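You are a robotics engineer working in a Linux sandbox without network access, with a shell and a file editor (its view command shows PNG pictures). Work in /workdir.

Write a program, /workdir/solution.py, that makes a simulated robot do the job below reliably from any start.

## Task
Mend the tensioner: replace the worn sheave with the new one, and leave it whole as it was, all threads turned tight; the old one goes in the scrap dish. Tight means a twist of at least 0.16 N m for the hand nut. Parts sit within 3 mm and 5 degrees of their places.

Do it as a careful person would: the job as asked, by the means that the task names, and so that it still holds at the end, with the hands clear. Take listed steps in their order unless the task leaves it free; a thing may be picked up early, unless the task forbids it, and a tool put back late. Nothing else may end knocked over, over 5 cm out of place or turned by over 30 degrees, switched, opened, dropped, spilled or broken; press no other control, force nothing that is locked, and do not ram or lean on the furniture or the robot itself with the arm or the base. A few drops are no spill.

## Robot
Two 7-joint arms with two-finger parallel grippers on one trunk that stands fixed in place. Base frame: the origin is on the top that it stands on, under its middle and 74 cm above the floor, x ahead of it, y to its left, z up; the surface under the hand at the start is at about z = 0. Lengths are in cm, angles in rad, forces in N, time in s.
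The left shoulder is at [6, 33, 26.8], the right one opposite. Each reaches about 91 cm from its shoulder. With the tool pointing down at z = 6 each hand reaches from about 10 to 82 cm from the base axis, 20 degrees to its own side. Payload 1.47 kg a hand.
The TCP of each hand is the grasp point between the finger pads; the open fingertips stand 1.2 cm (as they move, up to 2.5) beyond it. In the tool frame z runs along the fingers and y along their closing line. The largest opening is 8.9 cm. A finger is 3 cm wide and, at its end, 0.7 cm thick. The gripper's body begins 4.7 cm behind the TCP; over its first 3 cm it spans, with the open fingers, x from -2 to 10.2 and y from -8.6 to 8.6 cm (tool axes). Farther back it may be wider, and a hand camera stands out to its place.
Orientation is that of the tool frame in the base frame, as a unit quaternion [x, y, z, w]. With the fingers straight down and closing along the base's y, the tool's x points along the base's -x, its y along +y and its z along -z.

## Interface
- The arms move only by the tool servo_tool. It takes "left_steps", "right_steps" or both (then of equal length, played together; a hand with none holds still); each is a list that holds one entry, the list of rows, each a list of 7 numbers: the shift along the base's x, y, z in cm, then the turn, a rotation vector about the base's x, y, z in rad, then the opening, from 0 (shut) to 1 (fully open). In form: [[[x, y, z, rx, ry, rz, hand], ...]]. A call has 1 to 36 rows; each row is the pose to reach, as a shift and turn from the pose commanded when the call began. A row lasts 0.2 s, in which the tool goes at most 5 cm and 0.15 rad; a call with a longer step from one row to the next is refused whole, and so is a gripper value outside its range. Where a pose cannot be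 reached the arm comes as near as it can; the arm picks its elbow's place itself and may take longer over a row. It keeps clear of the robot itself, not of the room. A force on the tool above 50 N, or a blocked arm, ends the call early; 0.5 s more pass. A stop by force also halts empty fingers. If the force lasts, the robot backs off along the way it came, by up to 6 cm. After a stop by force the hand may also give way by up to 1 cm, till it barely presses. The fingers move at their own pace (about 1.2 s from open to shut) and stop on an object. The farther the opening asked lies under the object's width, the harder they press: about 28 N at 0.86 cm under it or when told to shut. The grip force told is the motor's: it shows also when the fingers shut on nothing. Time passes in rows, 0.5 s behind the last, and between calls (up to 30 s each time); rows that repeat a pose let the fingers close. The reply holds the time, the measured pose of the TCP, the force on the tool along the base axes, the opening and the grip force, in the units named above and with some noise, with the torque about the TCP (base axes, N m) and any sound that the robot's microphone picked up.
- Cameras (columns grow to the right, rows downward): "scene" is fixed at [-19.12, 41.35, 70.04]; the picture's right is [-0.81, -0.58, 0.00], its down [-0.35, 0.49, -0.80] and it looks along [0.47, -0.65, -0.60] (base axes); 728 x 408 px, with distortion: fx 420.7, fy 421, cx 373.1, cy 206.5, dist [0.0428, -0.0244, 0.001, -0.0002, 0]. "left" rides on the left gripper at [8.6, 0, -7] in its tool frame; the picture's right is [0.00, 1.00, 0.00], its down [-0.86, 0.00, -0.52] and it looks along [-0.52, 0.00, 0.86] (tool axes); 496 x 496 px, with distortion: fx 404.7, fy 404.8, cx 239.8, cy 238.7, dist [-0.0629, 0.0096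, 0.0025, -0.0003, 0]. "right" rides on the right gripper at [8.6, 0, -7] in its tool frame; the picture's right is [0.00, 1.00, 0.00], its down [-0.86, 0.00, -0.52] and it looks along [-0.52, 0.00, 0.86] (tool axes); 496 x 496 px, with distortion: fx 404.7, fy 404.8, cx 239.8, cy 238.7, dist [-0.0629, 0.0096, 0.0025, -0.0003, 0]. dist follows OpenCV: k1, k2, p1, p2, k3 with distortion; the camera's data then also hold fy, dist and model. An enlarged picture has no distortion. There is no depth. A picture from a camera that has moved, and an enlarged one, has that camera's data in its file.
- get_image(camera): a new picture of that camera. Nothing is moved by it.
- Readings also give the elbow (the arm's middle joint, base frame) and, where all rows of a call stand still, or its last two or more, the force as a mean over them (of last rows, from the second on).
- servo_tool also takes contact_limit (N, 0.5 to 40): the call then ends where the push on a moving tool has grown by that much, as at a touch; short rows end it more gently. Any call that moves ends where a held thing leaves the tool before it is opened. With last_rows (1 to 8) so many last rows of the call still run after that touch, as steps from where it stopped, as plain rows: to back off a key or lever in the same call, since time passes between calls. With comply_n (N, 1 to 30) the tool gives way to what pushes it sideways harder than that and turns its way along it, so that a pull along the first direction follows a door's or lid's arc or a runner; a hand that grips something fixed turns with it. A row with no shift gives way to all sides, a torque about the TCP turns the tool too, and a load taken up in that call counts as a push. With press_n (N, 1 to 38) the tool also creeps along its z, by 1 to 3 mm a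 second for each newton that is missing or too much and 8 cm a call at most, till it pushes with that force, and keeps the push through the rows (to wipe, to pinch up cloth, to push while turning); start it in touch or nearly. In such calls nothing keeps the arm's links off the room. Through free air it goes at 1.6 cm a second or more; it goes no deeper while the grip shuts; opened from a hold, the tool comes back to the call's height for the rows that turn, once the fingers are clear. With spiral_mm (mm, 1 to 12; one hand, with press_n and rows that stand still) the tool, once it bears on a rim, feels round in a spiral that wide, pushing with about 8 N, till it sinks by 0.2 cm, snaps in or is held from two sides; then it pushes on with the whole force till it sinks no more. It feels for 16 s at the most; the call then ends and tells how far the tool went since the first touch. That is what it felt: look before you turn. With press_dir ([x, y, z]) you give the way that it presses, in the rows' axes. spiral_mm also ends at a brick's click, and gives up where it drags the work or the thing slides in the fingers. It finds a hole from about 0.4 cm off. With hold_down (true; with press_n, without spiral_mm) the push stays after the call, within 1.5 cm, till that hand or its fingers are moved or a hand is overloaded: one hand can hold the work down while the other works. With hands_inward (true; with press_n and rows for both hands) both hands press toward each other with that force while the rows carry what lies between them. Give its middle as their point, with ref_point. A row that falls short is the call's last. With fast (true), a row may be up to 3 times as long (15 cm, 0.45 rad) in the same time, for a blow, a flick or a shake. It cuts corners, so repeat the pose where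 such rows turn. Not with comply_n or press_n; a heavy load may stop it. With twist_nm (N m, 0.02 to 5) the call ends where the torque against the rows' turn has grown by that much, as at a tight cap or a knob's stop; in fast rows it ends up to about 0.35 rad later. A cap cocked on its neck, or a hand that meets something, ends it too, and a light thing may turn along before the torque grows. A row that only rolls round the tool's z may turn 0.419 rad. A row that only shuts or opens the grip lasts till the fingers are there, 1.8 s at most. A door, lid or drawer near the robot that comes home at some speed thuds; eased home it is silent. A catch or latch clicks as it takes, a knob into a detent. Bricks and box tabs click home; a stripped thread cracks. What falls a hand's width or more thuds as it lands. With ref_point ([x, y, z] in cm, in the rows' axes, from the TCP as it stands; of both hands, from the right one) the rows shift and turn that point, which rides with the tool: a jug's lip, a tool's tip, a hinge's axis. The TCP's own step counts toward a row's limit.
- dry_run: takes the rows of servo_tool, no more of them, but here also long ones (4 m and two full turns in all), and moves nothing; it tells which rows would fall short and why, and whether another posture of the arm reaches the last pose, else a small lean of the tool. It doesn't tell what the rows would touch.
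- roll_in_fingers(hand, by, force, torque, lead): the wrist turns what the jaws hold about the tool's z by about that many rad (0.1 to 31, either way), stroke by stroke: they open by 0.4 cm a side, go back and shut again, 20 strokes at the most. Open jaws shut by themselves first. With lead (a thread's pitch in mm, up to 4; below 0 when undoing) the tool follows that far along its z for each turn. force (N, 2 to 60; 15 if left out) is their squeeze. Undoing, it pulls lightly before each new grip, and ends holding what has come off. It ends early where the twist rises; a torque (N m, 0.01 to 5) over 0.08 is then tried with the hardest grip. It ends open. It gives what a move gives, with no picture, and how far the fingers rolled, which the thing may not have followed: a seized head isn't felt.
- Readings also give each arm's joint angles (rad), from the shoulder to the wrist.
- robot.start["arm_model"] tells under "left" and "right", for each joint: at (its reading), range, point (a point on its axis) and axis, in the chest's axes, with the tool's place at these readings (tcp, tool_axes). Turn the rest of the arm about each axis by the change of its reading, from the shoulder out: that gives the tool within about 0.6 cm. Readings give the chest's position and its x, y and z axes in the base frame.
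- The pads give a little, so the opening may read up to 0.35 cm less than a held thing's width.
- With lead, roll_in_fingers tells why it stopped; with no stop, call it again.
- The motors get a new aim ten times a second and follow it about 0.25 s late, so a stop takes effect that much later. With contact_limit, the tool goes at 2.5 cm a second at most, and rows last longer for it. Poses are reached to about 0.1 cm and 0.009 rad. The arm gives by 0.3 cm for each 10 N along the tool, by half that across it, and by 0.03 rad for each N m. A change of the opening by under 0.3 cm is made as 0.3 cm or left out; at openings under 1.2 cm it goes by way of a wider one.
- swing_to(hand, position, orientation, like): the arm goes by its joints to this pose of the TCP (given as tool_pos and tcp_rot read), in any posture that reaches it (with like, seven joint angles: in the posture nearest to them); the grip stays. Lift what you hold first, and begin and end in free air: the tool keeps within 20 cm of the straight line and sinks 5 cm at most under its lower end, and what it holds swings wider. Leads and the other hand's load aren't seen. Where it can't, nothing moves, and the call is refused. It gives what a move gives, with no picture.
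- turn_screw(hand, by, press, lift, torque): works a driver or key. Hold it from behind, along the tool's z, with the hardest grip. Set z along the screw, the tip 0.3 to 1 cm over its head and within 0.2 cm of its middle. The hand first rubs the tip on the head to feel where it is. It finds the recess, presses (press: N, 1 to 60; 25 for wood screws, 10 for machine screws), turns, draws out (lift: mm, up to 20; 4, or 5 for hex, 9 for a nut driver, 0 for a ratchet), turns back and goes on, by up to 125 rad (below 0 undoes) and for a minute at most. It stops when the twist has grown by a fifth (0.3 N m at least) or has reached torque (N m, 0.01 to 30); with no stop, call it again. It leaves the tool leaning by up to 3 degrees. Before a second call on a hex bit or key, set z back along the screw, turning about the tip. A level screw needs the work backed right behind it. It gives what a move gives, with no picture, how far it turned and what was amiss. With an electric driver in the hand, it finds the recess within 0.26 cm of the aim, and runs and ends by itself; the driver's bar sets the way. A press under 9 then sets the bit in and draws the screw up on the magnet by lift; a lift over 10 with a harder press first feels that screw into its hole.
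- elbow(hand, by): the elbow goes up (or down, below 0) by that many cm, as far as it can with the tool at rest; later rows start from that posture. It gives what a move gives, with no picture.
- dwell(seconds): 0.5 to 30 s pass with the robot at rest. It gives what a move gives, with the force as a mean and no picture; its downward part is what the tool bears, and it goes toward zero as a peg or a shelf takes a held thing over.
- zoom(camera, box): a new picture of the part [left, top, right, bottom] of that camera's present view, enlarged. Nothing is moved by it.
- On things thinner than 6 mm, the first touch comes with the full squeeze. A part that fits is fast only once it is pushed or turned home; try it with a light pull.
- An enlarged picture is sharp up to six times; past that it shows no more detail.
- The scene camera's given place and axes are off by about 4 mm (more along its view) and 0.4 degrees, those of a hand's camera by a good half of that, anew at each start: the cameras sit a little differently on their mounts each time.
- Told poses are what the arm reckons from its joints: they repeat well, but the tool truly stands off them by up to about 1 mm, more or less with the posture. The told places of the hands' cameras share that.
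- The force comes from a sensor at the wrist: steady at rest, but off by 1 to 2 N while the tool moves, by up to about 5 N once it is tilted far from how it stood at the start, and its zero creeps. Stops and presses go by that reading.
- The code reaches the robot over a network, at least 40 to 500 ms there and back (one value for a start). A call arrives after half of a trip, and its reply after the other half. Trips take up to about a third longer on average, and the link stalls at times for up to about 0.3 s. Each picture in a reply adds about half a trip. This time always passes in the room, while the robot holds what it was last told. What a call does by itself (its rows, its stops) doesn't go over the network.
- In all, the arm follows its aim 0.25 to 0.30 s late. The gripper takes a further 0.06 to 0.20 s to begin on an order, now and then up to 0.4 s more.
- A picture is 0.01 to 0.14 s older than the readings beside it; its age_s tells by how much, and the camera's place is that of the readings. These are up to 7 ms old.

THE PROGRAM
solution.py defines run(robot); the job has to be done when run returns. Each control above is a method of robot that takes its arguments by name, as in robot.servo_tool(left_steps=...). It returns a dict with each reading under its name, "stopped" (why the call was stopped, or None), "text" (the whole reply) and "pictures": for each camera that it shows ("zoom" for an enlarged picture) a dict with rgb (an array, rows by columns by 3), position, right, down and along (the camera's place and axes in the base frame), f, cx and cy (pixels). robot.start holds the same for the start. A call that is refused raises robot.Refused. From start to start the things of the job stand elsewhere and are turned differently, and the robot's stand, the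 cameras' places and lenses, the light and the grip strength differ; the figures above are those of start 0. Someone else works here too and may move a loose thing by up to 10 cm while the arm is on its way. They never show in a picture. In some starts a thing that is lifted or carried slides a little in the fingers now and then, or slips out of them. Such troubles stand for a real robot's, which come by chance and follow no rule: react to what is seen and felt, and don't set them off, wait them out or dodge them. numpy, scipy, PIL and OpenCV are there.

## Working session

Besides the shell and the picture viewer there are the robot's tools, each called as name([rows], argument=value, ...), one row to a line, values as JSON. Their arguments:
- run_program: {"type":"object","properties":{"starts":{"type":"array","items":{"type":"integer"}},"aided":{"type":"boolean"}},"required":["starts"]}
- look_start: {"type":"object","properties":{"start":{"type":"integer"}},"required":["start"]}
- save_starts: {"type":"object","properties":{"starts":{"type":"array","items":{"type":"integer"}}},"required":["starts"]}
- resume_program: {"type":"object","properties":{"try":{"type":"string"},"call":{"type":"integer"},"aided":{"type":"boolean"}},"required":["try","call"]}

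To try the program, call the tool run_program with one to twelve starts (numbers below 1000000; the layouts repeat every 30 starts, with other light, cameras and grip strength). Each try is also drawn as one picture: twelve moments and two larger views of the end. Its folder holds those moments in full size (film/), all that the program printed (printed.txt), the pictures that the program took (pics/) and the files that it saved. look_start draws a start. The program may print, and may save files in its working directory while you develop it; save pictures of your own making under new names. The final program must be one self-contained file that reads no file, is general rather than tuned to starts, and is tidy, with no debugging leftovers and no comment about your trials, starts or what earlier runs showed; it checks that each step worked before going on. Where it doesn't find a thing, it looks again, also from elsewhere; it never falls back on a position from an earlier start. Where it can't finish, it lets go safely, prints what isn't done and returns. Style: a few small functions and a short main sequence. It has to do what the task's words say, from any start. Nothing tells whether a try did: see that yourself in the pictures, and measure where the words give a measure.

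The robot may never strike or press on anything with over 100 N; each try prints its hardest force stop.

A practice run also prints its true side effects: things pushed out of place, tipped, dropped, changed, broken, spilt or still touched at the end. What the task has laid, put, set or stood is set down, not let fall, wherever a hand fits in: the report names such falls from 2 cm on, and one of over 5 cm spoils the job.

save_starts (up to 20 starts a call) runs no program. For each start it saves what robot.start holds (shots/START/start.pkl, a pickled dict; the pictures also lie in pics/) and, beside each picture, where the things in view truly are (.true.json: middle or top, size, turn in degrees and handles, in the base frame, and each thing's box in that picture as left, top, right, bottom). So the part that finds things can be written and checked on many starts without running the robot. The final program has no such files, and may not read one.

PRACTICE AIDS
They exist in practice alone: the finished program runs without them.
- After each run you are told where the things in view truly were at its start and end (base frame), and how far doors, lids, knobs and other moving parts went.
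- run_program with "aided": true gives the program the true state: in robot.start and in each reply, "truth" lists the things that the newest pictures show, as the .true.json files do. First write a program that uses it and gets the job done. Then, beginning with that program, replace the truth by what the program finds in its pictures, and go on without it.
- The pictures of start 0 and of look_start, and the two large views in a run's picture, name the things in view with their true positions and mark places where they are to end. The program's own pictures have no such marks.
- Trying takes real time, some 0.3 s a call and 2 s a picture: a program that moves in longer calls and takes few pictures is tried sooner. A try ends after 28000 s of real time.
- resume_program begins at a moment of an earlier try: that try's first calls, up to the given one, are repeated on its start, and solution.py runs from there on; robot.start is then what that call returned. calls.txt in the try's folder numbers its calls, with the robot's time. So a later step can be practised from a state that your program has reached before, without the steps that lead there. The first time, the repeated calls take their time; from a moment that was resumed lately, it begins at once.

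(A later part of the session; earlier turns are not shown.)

```bash
cd /workdir && ls && wc -l src/*.py && cat src/a_head.py src/b_view.py
```

```text
__pycache__
build.sh
c1.py
dbg.py
e1.py
e2.py
e3.py
e4.py
e5.py
e6.py
e7.py
e8.py
e9.py
ik.py
kin.py
lib0.py
mont.py
n1.py
n2.py
off.py
p1.py
p2.py
p3.py
pics
runs
shots
sim.py
solution.py
src
src_v1
src_v2
src_v3a
start0
sub.py
t1.py
t10.py
t11.py
t12.py
t2.py
t3.py
t4.py
t5.py
t6.py
t7.py
t8.py
t9.py
tmp
tp.py
vis0.py
w1.py
w2.py
w3.py
x1.py
x2.py
x3.py
x4.py
x5.py
  118 src/a_head.py
   89 src/b_view.py
  151 src/c_map.py
  196 src/d_hand.py
  574 src/e_job.py
   56 src/z_dev.py
 1184 total
"""Mend the tensioner: strip it down to the worn sheave, scrap that, and build it up with the new one.

Lengths are in cm and angles in rad, in the base frame. A part's position is the middle of its foot.
"""
from dataclasses import dataclass, field

import cv2
import numpy as np
from scipy import ndimage
from scipy.optimize import least_squares
from scipy.spatial.transform import Rotation, Slerp

UP = np.array([0.0, 0.0, 1.0])


def wrap(angle):
    return (angle + np.pi) % (2 * np.pi) - np.pi


def heading(angle):
    return np.stack([np.cos(angle), np.sin(angle), 0 * angle], -1)


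def bearing(vector):
    return np.arctan2(vector[..., 1], vector[..., 0])


def span(vector):
    """Length of a vector as seen from above."""
    return np.hypot(vector[..., 0], vector[..., 1])


def at_height(point, z):
    return np.array([point[0], point[1], z])


CIRCLE = heading(np.linspace(0, 2 * np.pi, 48, endpoint=False))


# ---------------------------------------------------------------- the parts

# Weights of log red, green and blue that fall from a part to what lies round it.
LIGHT, DARK = (0.33, 0.33, 0.33), (-0.33, -0.33, -0.33)
YELLOW, BLUE = (-0.4, 1.3, -0.8), (-0.7, 0.0, 0.7)
# Ranges of hue, of saturation and of brightness beside the table's.
ORANGE, RUST = ((15, 42), (0.45, 1), (0.9, 9)), ((12, 42), (0.4, 1), (0.6, 9))
LEMON, BRASS = ((44, 68), (0.4, 1), (1.1, 9)), ((34, 68), (0.4, 1), (0.6, 9))
RED, NAVY = ((-12, 10), (0.4, 1), (0.7, 9)), ((200, 232), (0.4, 1), (0.7, 9))
BLACK, SHADED_LEMON = ((0, 360), (0, 1), (0, 0.45)), ((32, 68), (0.45, 1), (0.25, 9))


def edges(points, normals, low, high, tint):
    """An upright wall as rows of: x, y, outward normal, lowest and highest z, colour weights."""
    return np.hstack([points, normals, np.tile([low, high, *tint], (len(points), 1))])


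def circle(radius, low, high, tint):
    return edges(radius * CIRCLE[:, :2], CIRCLE[:, :2], low, high, tint)


def oblong(length, width, low, high, tint):
    sides = [((x, s * width / 2), (0, s)) for s in (-1, 1) for x in np.linspace(-0.47, 0.47, 20) * length]
    ends = [((s * length / 2, y), (s, 0)) for s in (-1, 1) for y in np.linspace(-0.4, 0.4, 12) * width]
    return edges(*map(np.array, zip(*sides, *ends)), low, high, tint)


@dataclass(eq=False)
class Kind:
    name: str
    height: float
    radius: float  # of the room that it takes up
    width: float  # between the fingers
    grip: float  # height of the finger tips above its foot
    tilt: float  # lean of the tool that holds it
    colour: tuple
    outline: np.ndarray


LEAN = 0.62  # lets the fingers go down beside the axle with the palm clear of its top
CAP = Kind("cap", 1.6, 0.8, 1.6, 0.25, 0.0, BRASS, circle(0.8, 0.05, 1.42, YELLOW))
NUT = Kind("nut", 1.4, 1.7, 3.4, 0.3, 0.0, BLACK, circle(1.65, 0.45, 1.4, DARK))
LINK = Kind("link", 0.8, 4.6, 2.8, 0.15, 0.0, NAVY, oblong(8.8, 2.8, 0.0, 0.8, BLUE))
SPACER = Kind("spacer", 0.9, 1.1, 2.2, 0.15, LEAN, BRASS, np.vstack([
    circle(1.1, 0.85, 0.9, YELLOW), circle(0.74, 0.9, 0.9, DARK)]))
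SHEAVE = Kind("sheave", 1.8, 4.5, 3.4, 1.05, LEAN, RUST, np.vstack([
    circle(0.885, 1.8, 1.8, LIGHT), circle(1.21, 1.8, 1.8, DARK), circle(3.62, 0.9, 0.9, DARK)]))

# The tensioner from its base up, with the height of each part's foot.
STACK = [(SHEAVE, 2.2), (SPACER, 4.0), (SHEAVE, 4.9), (SPACER, 6.7), (SHEAVE, 7.6), (SPACER, 9.4),
         (SHEAVE, 10.3), (LINK, 12.1), (NUT, 13.0), (CAP, 14.5)]
STUD_FOOT, STUD_TOP, POST_TOP = 12.1, 15.4, 13.5  # of the axle's threaded end and of the guard post
POST_GAP = 5.6  # from the axle to the guard post
THREAD, PITCH = 0.75, 0.125  # the nut's way along its thread, in all and in one turn
TORQUE = 0.24  # N m
DISH_FLOOR = 0.4


@dataclass(eq=False)
class Part:
    kind: Kind
    place: np.ndarray  # where it was last known to be
    seat: np.ndarray = None  # where it belongs
    yaw: float = 0.0
    mounted: bool = False
    worn: bool = False
    lost: bool = False  # whether it has to be looked for
    strayed: bool = False  # whether it came to where it lies by a fall or by someone else's hand
    tried: list = field(default_factory=list)  # the turns at which the hand has gone for it there
    doubted: bool = False  # whether it seemed to have slid in the fingers at the last look


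class Stuck(Exception):
    """The job can't go on."""


class Retry(Exception):
    """This part has to be taken afresh."""


# ---------------------------------------------------------------- seeing

class View:
    """A picture without distortion, its colours scaled so that the table is (1, 1, 1)."""

    def __init__(self, picture, table, mount_error):
        self.axes = np.array([picture[key] for key in ("right", "down", "along")])
        self.eye = np.array(picture["position"]) + mount_error @ self.axes
        self.focal, self.middle = picture["f"], np.array([picture["cx"], picture["cy"]])
        self.rgb = (picture["rgb"] / table).astype(np.float32)
        self.log = np.log(cv2.GaussianBlur(self.rgb, (0, 0), 0.8) + 0.15)
        self.shown = self.rgb.max(2) > 0.3  # the pixels that no finger hides
        self.excess = np.zeros(3)

    def project(self, points):
        local = (points - self.eye) @ self.axes.T
        return local[..., :2] / np.maximum(local[..., 2:], 1e-3) * self.focal + self.middle

    def sample(self, image, points):
        """The image's values where these points show; NaN outside the picture."""
        pixels = self.project(points).astype(np.float32)
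        return cv2.remap(image, pixels, None, cv2.INTER_LINEAR, borderValue=(np.nan,) * 3)

    def trace(self, outline, pose):
        """Points and normals of an outline's silhouette; pose is x, y, z and yaw."""
        turn = Rotation.from_rotvec(pose[3] * UP)
        eye = turn.inv().apply(self.eye - pose[:3])
        faces_eye = ((eye[:2] - outline[:, :2]) * outline[:, 2:4]).sum(1) > 0
        z = np.where(faces_eye, outline[:, 4], outline[:, 5])
        return pose[:3] + turn.apply(np.c_[outline[:, :2], z]), turn.apply(np.c_[outline[:, 2:4], 0 * z])

    def contrast(self, outline, points, normals, gap):
        """How much the part's colour falls across each of these points (rows: the outline's)."""
        normals = gap * normals[:, None]
        fall = self.sample(self.log, points - normals) - self.sample(self.log, points + normals)
        return np.nan_to_num((fall * outline[:, None, 6:]).sum(2))

    def search(self, outline, pose, reach):
        """The pose, shifted by up to reach in x and y, at which the outline stands out most."""
        steps = np.arange(-reach, reach + 0.01, 0.15)
        shifts = np.stack(np.meshgrid(steps, steps, [0.0]), -1).reshape(-1, 3)
        points, normals = self.trace(outline, pose)
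        score = np.tanh(self.contrast(outline, points[:, None] + shifts, normals, 0.15) / 0.3).mean(0)
        return pose + np.r_[shifts[score.argmax()], 0]

    def fit(self, outline, pose, free):
        """Changes the pose's first free numbers till the outline lies on edges. Gives the share that does."""
        pose = np.array(pose, float)

        def misses(values):
            pose[:free] = values
            return ((self.project(self.trace(outline, pose)[0]) - found) * across).sum(1) * seen / scale

        for reach in (0.3, 0.15, 0.08):
            points, normals = self.trace(outline, pose)
            steps = np.linspace(-reach, reach, 31)
            line = points[:, None] + steps[:, None] * normals[:, None]
            fall = self.contrast(outline, line, normals, 0.04)
            weight = np.maximum(fall - 0.8 * fall.max(1, keepdims=True), 0) + 1e-9
            found = self.project(points + normals * (weight @ steps / weight.sum(1))[:, None])
            seen = fall.max(1) > 0.07
            along = self.project(points + 0.01 * np.cross(UP, normals)) - self.project(points)
            across = along[:, ::-1] * [1, -1] / (np.linalg.norm(along, axis=1, keepdims=True) + 1e-9)
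            scale = self.focal / np.linalg.norm(pose[:3] - self.eye)
            left = misses(least_squares(misses, pose[:free].copy(), loss="cauchy", f_scale=reach / 4).x)
        return pose, np.mean(seen & (np.abs(left) < 0.05))

    def measure(self, kind, place, yaw, reach):
        """The pose of such a part near this place and at its height, or None if it isn't there.

        Notes as the excess how far off that pose, along the line of sight, the part's size puts it.
        """
        start = self.search(kind.outline, np.r_[place, wrap(yaw) * (kind is LINK)], reach)
        pose, match = self.fit(kind.outline, start, 4 if kind is LINK else 3)
        LOG("measure", kind.name, pose, round(match, 2), "off", pose[:3] - place, view=self, item=(kind.outline, pose.copy()))
        sight = pose[:3] - self.eye
        self.excess = sight * (pose[2] - place[2]) / sight[2]
        pose[:3] -= self.excess
        return pose if match > 0.5 and abs(self.excess[2]) < 1.5 else None

    def round_about(self, image, place, radius):
        """The image's values on a level circle round this place."""
        return self.sample(image, place + radius * CIRCLE[None])[0]

    def hull(self, pixels):
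        """The mask of what these pixels enclose."""
        corners = cv2.convexHull(np.int32(16 * pixels.reshape(-1, 2).clip(-9999, 9999)))
        return cv2.fillConvexPoly(np.zeros(self.shown.shape, np.uint8), corners, 1, shift=4) > 0
```

```bash
cd /workdir && cat src/c_map.py
```

```text
CELL = 0.5
GRID = np.stack(np.meshgrid(np.arange(-15, 110, CELL), np.arange(-90, 90, CELL), [0.0], indexing="ij"), -1)[:, :, 0]
PLACES = GRID[::3, ::3].reshape(-1, 3)
TRUNK = [(np.zeros(3), 6.5, 13.0), (np.array([2.0, 0, 0]), 2.5, 99.0)]  # middle, radius and top of its foot and pole


def tinted(colour):
    def test(view):
        low, high = np.transpose(colour)
        hsv = cv2.cvtColor(view.rgb, cv2.COLOR_RGB2HSV)
        hsv[..., 0] = (hsv[..., 0] - low[0]) % 360 + low[0]
        return ((hsv >= low) & (hsv <= high)).all(2)
    return test


def largest(mask):
    labels, _ = ndimage.label(mask)
    return labels == 1 + np.bincount(labels.ravel(), minlength=2)[1:].argmax()


def bare(view):
    """The pixels that show the bare table: its widest smooth, grey stretch."""
    log = np.log(cv2.GaussianBlur(view.rgb, (0, 0), 1.5) + 0.02)
    grey = log.mean(2)
    plain = (np.ptp(log, axis=2) < 0.16) & (grey > -0.7) & (grey < 0.3) & (np.hypot(*np.gradient(grey)) < 0.02)
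    return largest(ndimage.binary_opening(plain, iterations=4))


def share(views, test, z):
    """For each cell of the grid at this height, the share of the pictures in which it passes the test."""
    passed, shown = 0.0, 0.5
    for view in views:
        masks = np.dstack([test(view) & view.shown, view.shown]).astype(np.float32)
        cells = np.nan_to_num(view.sample(masks, GRID + z * UP))
        passed, shown = passed + cells[..., 0], shown + cells[..., 1]
    return passed / shown


def ring(cells, inner, outer):
    """The mean of a map over a ring round each cell."""
    n = int(outer / CELL)
    radius = np.hypot(*np.mgrid[-n:n + 1, -n:n + 1]) * CELL
    kernel = ((radius >= inner) & (radius <= outer)).astype(np.float32)
    return cv2.filter2D(cells.astype(np.float32), -1, kernel / kernel.sum(), borderType=cv2.BORDER_CONSTANT)


def peak(score, least):
    return GRID.reshape(-1, 3)[score.argmax()].copy() if score.max() > least else None


def read(cells, points):
    index = np.moveaxis((points - GRID[0, 0])[..., :2] / CELL, -1, 0)
    return ndimage.map_coordinates(cells, index, order=1)


def find_dish(views):
    return peak(ring(share(views, tinted(RED), 1.5), 0, 7.5), 0.45)


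def lie_of_cap(view, place):
    """The cap's place near this one, and the way of its closed end that best explains its outline and its hole."""
    patch = ndimage.binary_fill_holes(largest(tinted(SHADED_LEMON)(view) & view.hull(view.project(place + 3 * CIRCLE))))
    if patch.sum() < 3000:
        return place, UP
    seen = patch * np.minimum(view.rgb[..., 1] / np.percentile(view.rgb[patch, 1], 25), 1)
    centre = np.argwhere(patch).mean(0)[::-1]
    sight = np.r_[(centre - view.middle) / view.focal, 1] @ view.axes
    middle = view.eye + sight * (place[2] + 0.8 - view.eye[2]) / sight[2]

    def misfit(way):
        rim = Rotation.align_vectors(way, UP)[0].apply(CIRCLE)
        rims = view.project(middle + [r * rim + z * way for r, z in ((0.62, 0.8), (0.8, 0.62), (0.8, -0.8), (0.42, -0.8))])
        body = np.argwhere(view.hull(rims))
        rims = centre + (rims - body.mean(0)[::-1]) * np.sqrt(patch.sum() / len(body))
        hole = view.hull(rims[-1]) & ((middle - view.eye) @ way > 0.8)
        return ((view.hull(rims) - 0.4 * hole - seen) ** 2).sum()

    return at_height(middle, place[2]), min([UP, -UP, *CIRCLE[::2]], key=misfit)


class Bench:
    """Where the things stand and where the table is free."""

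    def __init__(self, views):
        table = share(views, bare, 0.0)
        lit = ring(share(views, tinted(LEMON), 15.5), 0, 0.6) * ring(share(views, tinted(ORANGE), 11.2), 2.5, 4.2)
        self.axle, self.dish = peak(lit, 0.2), find_dish(views)
        self.spare = peak(ring(share(views, tinted(ORANGE), 0.9), 1.7, 4.2) * ring(table, 5.5, 7.5), 0.3)
        self.missing = [name for name, place in
                        (("tensioner", self.axle), ("scrap dish", self.dish), ("new sheave", self.spare)) if place is None]
        if self.missing:
            return
        link = share(views, tinted(NAVY), 12.6) * (span(GRID - self.axle) < 8)
        self.post = bearing(((GRID - self.axle) * link[..., None]).sum((0, 1)))
        free = largest(ndimage.binary_closing(table > 0.25, iterations=2) | (span(GRID - self.spare) < 6))
        self.room = ndimage.distance_transform_edt(free) * CELL
        known = (span(GRID - self.axle - 2 * heading(self.post)) < 12) | (span(GRID - self.dish) < 11.5) | (span(GRID) < 11)
        tall = ndimage.binary_opening(~(free | known), iterations=2, border_value=1)
        self.to_tall = ndimage.distance_transform_edt(~tall) * CELL
        self.loose = []  # the parts that lie on the table
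        self.shunned = []  # places where a part couldn't be laid
        self.hubs = []  # where the sheaves were seen on the axle
        self.top = 16.1  # of what is on the axle
        self.sound_red = 1.45  # how bright a sound sheave is in red, beside the table

    def clearance(self, points, widths, margin, other_arm, targets):
        """How far level discs of these widths are from the things, but for the thing that each row's target is in.

        Whatever wasn't seen to be bare table or a known thing counts as tall, and away from the
        tensioner as wider by the margin, since it may get shifted.
        """
        way = heading(self.post)
        things = [(self.axle + 2 * way, 9.0, 2.2), (self.axle, 4.5, self.top), (self.axle, 1.0, STUD_TOP),
                  (self.axle + POST_GAP * way, 0.5, POST_TOP), (self.dish, 9.0, 3.0), *TRUNK]
        things += [(part.place, part.kind.radius, part.place[2] + part.kind.height) for part in self.loose]
        gaps = [(span(points - middle) - radius + 99 * (span(targets - middle) < min(radius, 6))[:, None], top)
                for middle, radius, top in things]
        gaps += [(read(self.to_tall, points) - np.clip(span(points - self.axle) - 12, 0, margin), 28.0),
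                 (np.min([span(points - middle) for middle in other_arm], 0) - 12.5, 99.0)]
        beside, above = np.array([(gap - widths, points[..., 2] - top) for gap, top in gaps]).swapaxes(0, 1)
        return np.where(np.minimum(beside, above) > 0, np.hypot(beside, above), np.maximum(beside, above)).min(0)

    def patches(self, views, part):
        """Maps of the part's colour, each with its height and a weight: on the stack, then on the table."""
        tint, middle = tinted(part.kind.colour), part.kind.height / 2
        if part.kind is not SHEAVE:
            for z in np.arange(self.top, min(self.top, STUD_FOOT) - 1.3, -0.9):
                yield share(views, tint, z + middle), z, 0.6 * (span(GRID - self.axle) < 5.5)
        column = np.vstack([at_height(self.axle, z) + 4.8 * CIRCLE for z in (2.2, self.top + 1)])
        for view in views:
            view.shown &= ~view.hull(view.project(column))
        known = [(self.dish, 9), (self.axle, 10)] + [(other.place, other.kind.radius + 1) for other in self.loose]
        ground = np.max([share(views, bare, 0.0)] + [span(GRID - place) < radius for place, radius in known], 0)
        yield share(views, tint, middle + 0.3), 0.0, ring(ground, part.kind.radius + 1, part.kind.radius + 2.5)

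    def find(self, views, part):
        """Notes where a lost part shows: a patch of its colour and size that is no other part."""
        radius, best = part.kind.radius, 0.13
        others = [span(GRID - other.place) > other.kind.radius + 0.5 for other in self.loose
                  if other is not part and not other.lost and other.kind.colour == part.kind.colour]
        for cells, z, weight in self.patches(views, part):
            cells = cells * np.all(others, 0)
            score = (ring(cells, 0, radius) - ring(cells, radius + 0.8, radius + 1.8)) * weight
            LOG("find", part.kind.name, z, peak(score, 0), score.max())
            if score.max() > best:
                place, best = peak(score, 0), score.max()
                offsets = (GRID - place) @ [1, 1j, 0]
                part.yaw = np.angle((cells * (np.abs(offsets) < radius + 1) * offsets ** 2).sum()) / 2
                part.place, part.lost, part.strayed = at_height(place, z), False, True
```

```bash
cd /workdir && cat src/d_hand.py
```

```text
# ---------------------------------------------------------------- moving

WHOLE, NEAR = [0, 0, 496, 496], [100, 160, 380, 440]  # boxes of a hand's picture
FULL_OPENING, FINGER_TIP = 8.9, 2.52
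HIGH, LOW = 18.5, 3.3  # the least heights for an empty hand on its way, and for a carried part's foot
BEND = [10, 0, 0]
TWIST = [0.8, 1.8]
FREE_AIR = 35.0
TURNS = np.linspace(-2.2, 2.2, 23)
# Balls (x, y, z, radius) in the tool's frame that cover the fingers, the palm, the camera and the body.
BALLS = np.array([(x, side * y, z, radius) for side in (-1, 1) for x, y, z, radius in (
    (0, 2.5, 1.5, 1.0), (0, 4, -2.5, 2.2), (0, 3.5, -7, 3.5), (8, 2.5, -8, 2.5), (0, 5, -25, 5.5))]
    + [(0, 0, -12, 5.5), (0, 0, -18, 5.5), (0, 0, -25, 6)])


def attitude(azimuth, tilt):
    """The tool pointing down, its top leant by tilt toward the azimuth, its camera on the far side."""
    return Rotation.from_euler("ZY", np.stack(np.broadcast_arrays(azimuth, tilt + np.pi), -1))


def pinch(tilt):
    """The point in the tool's frame that is on a held part's axis, level with the fingers' lowest edge."""
    side, inset = np.copysign(1, tilt), np.interp(np.abs(tilt), [0, LEAN], [1.5, 0.18])
    return np.stack([side * (inset * np.cos(tilt) - 1.5), 0 * side, FINGER_TIP + side * inset * np.sin(tilt)], -1)


class Hand:
    """One arm. Its point is the pinch point; its turn is its azimuth counted from the way to its shoulder."""

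    def __init__(self, robot, side):
        self.robot, self.side, self.reply, self.other = robot, side, robot.start, None
        self.sign = 1 if side == "left" else -1
        self.shoulder = np.array([6.0, 33.0 * self.sign, 26.8])
        self.opening, self.tilt, self.usual_turn = FULL_OPENING, 0.0, 0.4 * self.sign
        self.table_colour, self.mount_error = None, np.zeros(3)
        self.load, self.grip = None, 0.0  # the part that it holds, and how far its point is above that part's foot
        self.home, self.resting, self.sounds = None, False, ""

    def reading(self, name):
        return np.array(self.reply[f"{self.side}_{name}"])

    rotation = property(lambda self: Rotation.from_quat(self.reading("tcp_rot")))
    point = property(lambda self: self.reading("tool_pos") + self.rotation.apply(pinch(self.tilt)))
    foot = property(lambda self: self.point - self.grip * UP)
    azimuth = property(lambda self: bearing(self.rotation.apply([0, 1, 0])) - np.pi / 2)
    width = property(lambda self: float(self.reading("gripper_width")))
    force = property(lambda self: self.reading("contact_force"))
    empty = property(lambda self: self.width < self.opening + 0.4)

    def inward(self, points):
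        return bearing(self.shoulder - points)

    def turn(self):
        wrist = self.sign * self.reading("joint angles")[6] if self.tilt == 0 else 0.0
        return wrist + wrap(self.azimuth - self.inward(self.point) - wrist)

    def rows(self, rows, **options):
        """Plays rows of shift and turn. Gives the reason if they were cut short."""
        steps = [[*map(float, row), self.opening / FULL_OPENING] for row in rows]
        self.reply = self.robot.servo_tool(**{f"{self.side}_steps": [steps]}, **options)
        self.resting, self.sounds = False, self.sounds + str(self.reply.get("heard", ""))
        if self.load and self.empty:
            raise Retry(f"the {self.load.kind.name} slipped out of the fingers")
        return self.reply["stopped"]

    def follow(self, places, rotations, step, **options):
        """Takes the TCP through these poses, in rows of at most step cm."""
        places = np.vstack([self.reading("tool_pos"), places])
        rotations = Rotation.from_quat(np.vstack([self.reading("tcp_rot"), rotations.as_quat()]))
        counts = np.maximum(np.linalg.norm(np.diff(places, axis=0), axis=1) / step,
                            (rotations[1:] * rotations[:-1].inv()).magnitude() / 0.13).astype(int) + 1
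        knots = np.arange(len(places))
        times = np.concatenate([knot + np.arange(1, count + 1) / count for knot, count in zip(knots, counts)])
        for first in range(0, len(times), 36):
            some = times[first:first + 36]
            aims = np.transpose([np.interp(some, knots, each) for each in places.T])
            turns = (Slerp(knots, rotations)(some) * self.rotation.inv()).as_rotvec()
            if self.rows(np.hstack([aims - self.reading("tool_pos"), turns]), **options):
                break
            if np.linalg.norm(aims[-1] - self.reading("tool_pos")) > 1.5 or "out of reach" in self.reply["text"]:
                return "out of reach"
        return self.reply["stopped"]

    def go(self, point, rotation=None, step=3.0, **options):
        """Takes the pinch point straight there."""
        rotation = self.rotation if rotation is None else rotation
        return self.follow(point - rotation.apply(pinch(self.tilt)), rotation, step, **options)

    def rise(self, by, step, **options):
        return self.go(self.point + by * UP, step=step, **options)

    def roll(self, angle, pitch=0.0, **options):
        """Turns the upright tool about its own axis, rising by the pitch with each turn."""
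        done = np.linspace(0, angle, int(abs(angle) / 0.4) + 2)[1:, None]
        return self.rows(done * [0, 0, pitch / (2 * np.pi), 0, 0, 1], **options)

    def roll_in_fingers(self, angle, **options):
        """Screws the nut between the fingers in by the robot's short strokes. Gives the reason if it stopped."""
        self.reply = self.robot.roll_in_fingers(
            hand=self.side, by=angle, force=30, lead=float(np.copysign(10 * PITCH, angle)), **options)
        self.opening = NUT.width - 1.2 if self.holds(NUT) else self.width
        return self.reply["stopped"]

    def set_opening(self, opening):
        self.opening = float(np.clip(opening, 0, FULL_OPENING))
        self.rows([np.zeros(6)])

    def holds(self, kind):
        return abs(self.width - kind.width) < 0.4

    def arc(self, point, turn, tilt):
        """Points, turns and tilts of a way from here to this pose that goes round the shoulder."""
        start = np.array([span(self.point - self.shoulder), bearing(self.point - self.shoulder), self.point[2],
                          self.turn(), self.tilt])
        change = np.array([span(point - self.shoulder), bearing(point - self.shoulder), point[2], turn, tilt]) - start
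        length = np.linalg.norm(change[:2] * [1, start[0] + max(change[0], 0)])
        count = int(max(length / 2.5, (abs(change[1] + change[3]) + abs(change[4])) / 0.12)) + 2
        reach, angle, z, turns, tilts = (start + np.linspace(0, 1, count)[:, None] * change).T
        return at_height(self.shoulder, 0) + reach[:, None] * heading(angle) + z[:, None] * UP, turns, tilts

    def clear_arc(self, bench, point, turn, tilt):
        """The arc to this pose with each point at the lowest height that is clear, so that a load can't fall far."""
        points, turns, tilts = self.arc(point, turn, tilt)
        points[:, 2] = self.grip + LOW if self.load else np.maximum(points[:, 2], HIGH)
        lifts = np.arange(0, 29, 1.5)[:, None]
        ease = self.ease(bench, (points + lifts[..., None] * UP).reshape(-1, 3),
                         np.tile(turns, len(lifts)), np.tile(tilts, len(lifts)), passing=True)
        merit = np.minimum(ease, 1).reshape(len(lifts), -1) - 0.02 * lifts
        points[:, 2] += ndimage.maximum_filter1d(lifts[merit.argmax(0), 0], 3)
        return points, turns, tilts

    def sweep(self, points, turns, tilts):
        rotations, self.tilt = attitude(self.inward(points) + turns, tilts), round(float(tilts[-1]), 6)
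        return self.follow(points - rotations.apply(pinch(tilts)), rotations, 3.2)

    def swing(self, point, turn):
        return self.sweep(*self.arc(point, turn, 0.0))

    def ease(self, bench, points, turns, tilts, passing=False):
        """By how many cm each pose is clear of the things and inside the arm's range, to work or to pass there."""
        axes = attitude(self.inward(points) + turns, tilts).as_matrix()
        balls = points[:, None] + (BALLS[:, :3] - pinch(tilts).reshape(-1, 1, 3)) @ axes.swapaxes(1, 2)
        flange, along = balls[:, -1], axes[:, :, 2]
        back = heading(self.inward(flange))
        back -= along * (back * along).sum(1, keepdims=True)
        wrist = flange + 7.6 * back / np.linalg.norm(back, axis=1, keepdims=True)
        stretch = np.linalg.norm(wrist - self.shoulder, axis=1)
        forearm = (np.arccos(np.minimum((stretch ** 2 + 344) / (70.2 * stretch), 1)) + 0.22
                   - np.arcsin((wrist[:, 2] - self.shoulder[2]) / stretch))
        bend = np.arctan2(-along[:, 2], -(along * heading(self.inward(flange))).sum(1)) - forearm
        balls = np.concatenate([balls, wrist[:, None], (points - self.grip * UP)[:, None]], 1)
        widths = np.r_[np.zeros(len(BALLS) + 1), self.load.kind.radius if passing and self.load else -99]
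        other_arm = np.linspace(self.other.shoulder + [2, 0, 0], self.other.home, 3)
        clear = bench.clearance(balls, widths, 10 * (passing and not self.load), other_arm, points + 999 * passing)
        return np.min([(clear - np.r_[BALLS[:, 3], 6, 0]).min(1), wrist[:, 2] - 7, 64.5 - stretch, (stretch - 17) / 2,
                       BEND[0] * bend + BEND[1 + passing]], 0)

    def best_turns(self, bench, points, tilt, turns=TURNS):
        """For each point the best of these turns, its ease, and a merit that also counts how usual it is."""
        ease = np.array([self.ease(bench, points, turn, tilt) for turn in turns])
        merit = np.minimum(ease, 3) - 0.6 * np.abs(turns - self.usual_turn)[:, None]
        return turns[merit.argmax(0)], ease[merit.argmax(0), np.arange(len(points))], merit.max(0)

    def best_turn(self, bench, kind, place, turns=TURNS):
        """The turn at which to hold such a part at this place, and its ease."""
        return [values[0] for values in self.best_turns(bench, place[None] + kind.grip * UP, kind.tilt, turns)[:2]]

    def straighten(self):
        """Where the arm's joints have wound up or flipped, goes up and swings them back to the plain posture."""
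        joints = self.reading("joint angles")
        if abs(joints[2]) > TWIST[0] or abs(joints[4]) > TWIST[1]:
            self.rise(max(FREE_AIR - self.point[2], 0), 3.0)
            plain = [-self.sign * bearing(self.point - self.shoulder), 0, 0, 2, 0, 1.3, self.sign * self.turn()]
            self.reply = self.robot.swing_to(hand=self.side, position=list(self.reading("tool_pos")),
                                             orientation=list(self.reading("tcp_rot")), like=list(map(float, plain)))

    def travel(self, bench, point, turn, tilt, **options):
        """Goes up, across by a clear arc, and down to the point; the options are for the way down."""
        if span(point - self.point) > 3 or abs(turn - self.turn()) > 0.3 or tilt != self.tilt:
            if not self.load:
                self.straighten()
            way = self.clear_arc(bench, point, turn, tilt)
            LOG("travel", self.side, point, turn, tilt, way[0][:, 2].round().astype(int), self.reading("joint angles"))
            if self.sweep(*way):
                raise Retry(f"the {self.side} arm was stopped on its way")
        stopped = self.go(point, attitude(self.inward(point) + turn, tilt), 0.5 if options else 2.0, **options)
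        if stopped or np.linalg.norm(self.point - point) > 1:
            raise Retry(f"the {self.side} hand fell short")

    def picture(self, box):
        return self.robot.zoom(camera=self.side, box=box)["pictures"]["zoom"]

    def look(self, box=NEAR):
        return View(self.picture(box), self.table_colour, self.mount_error)
```

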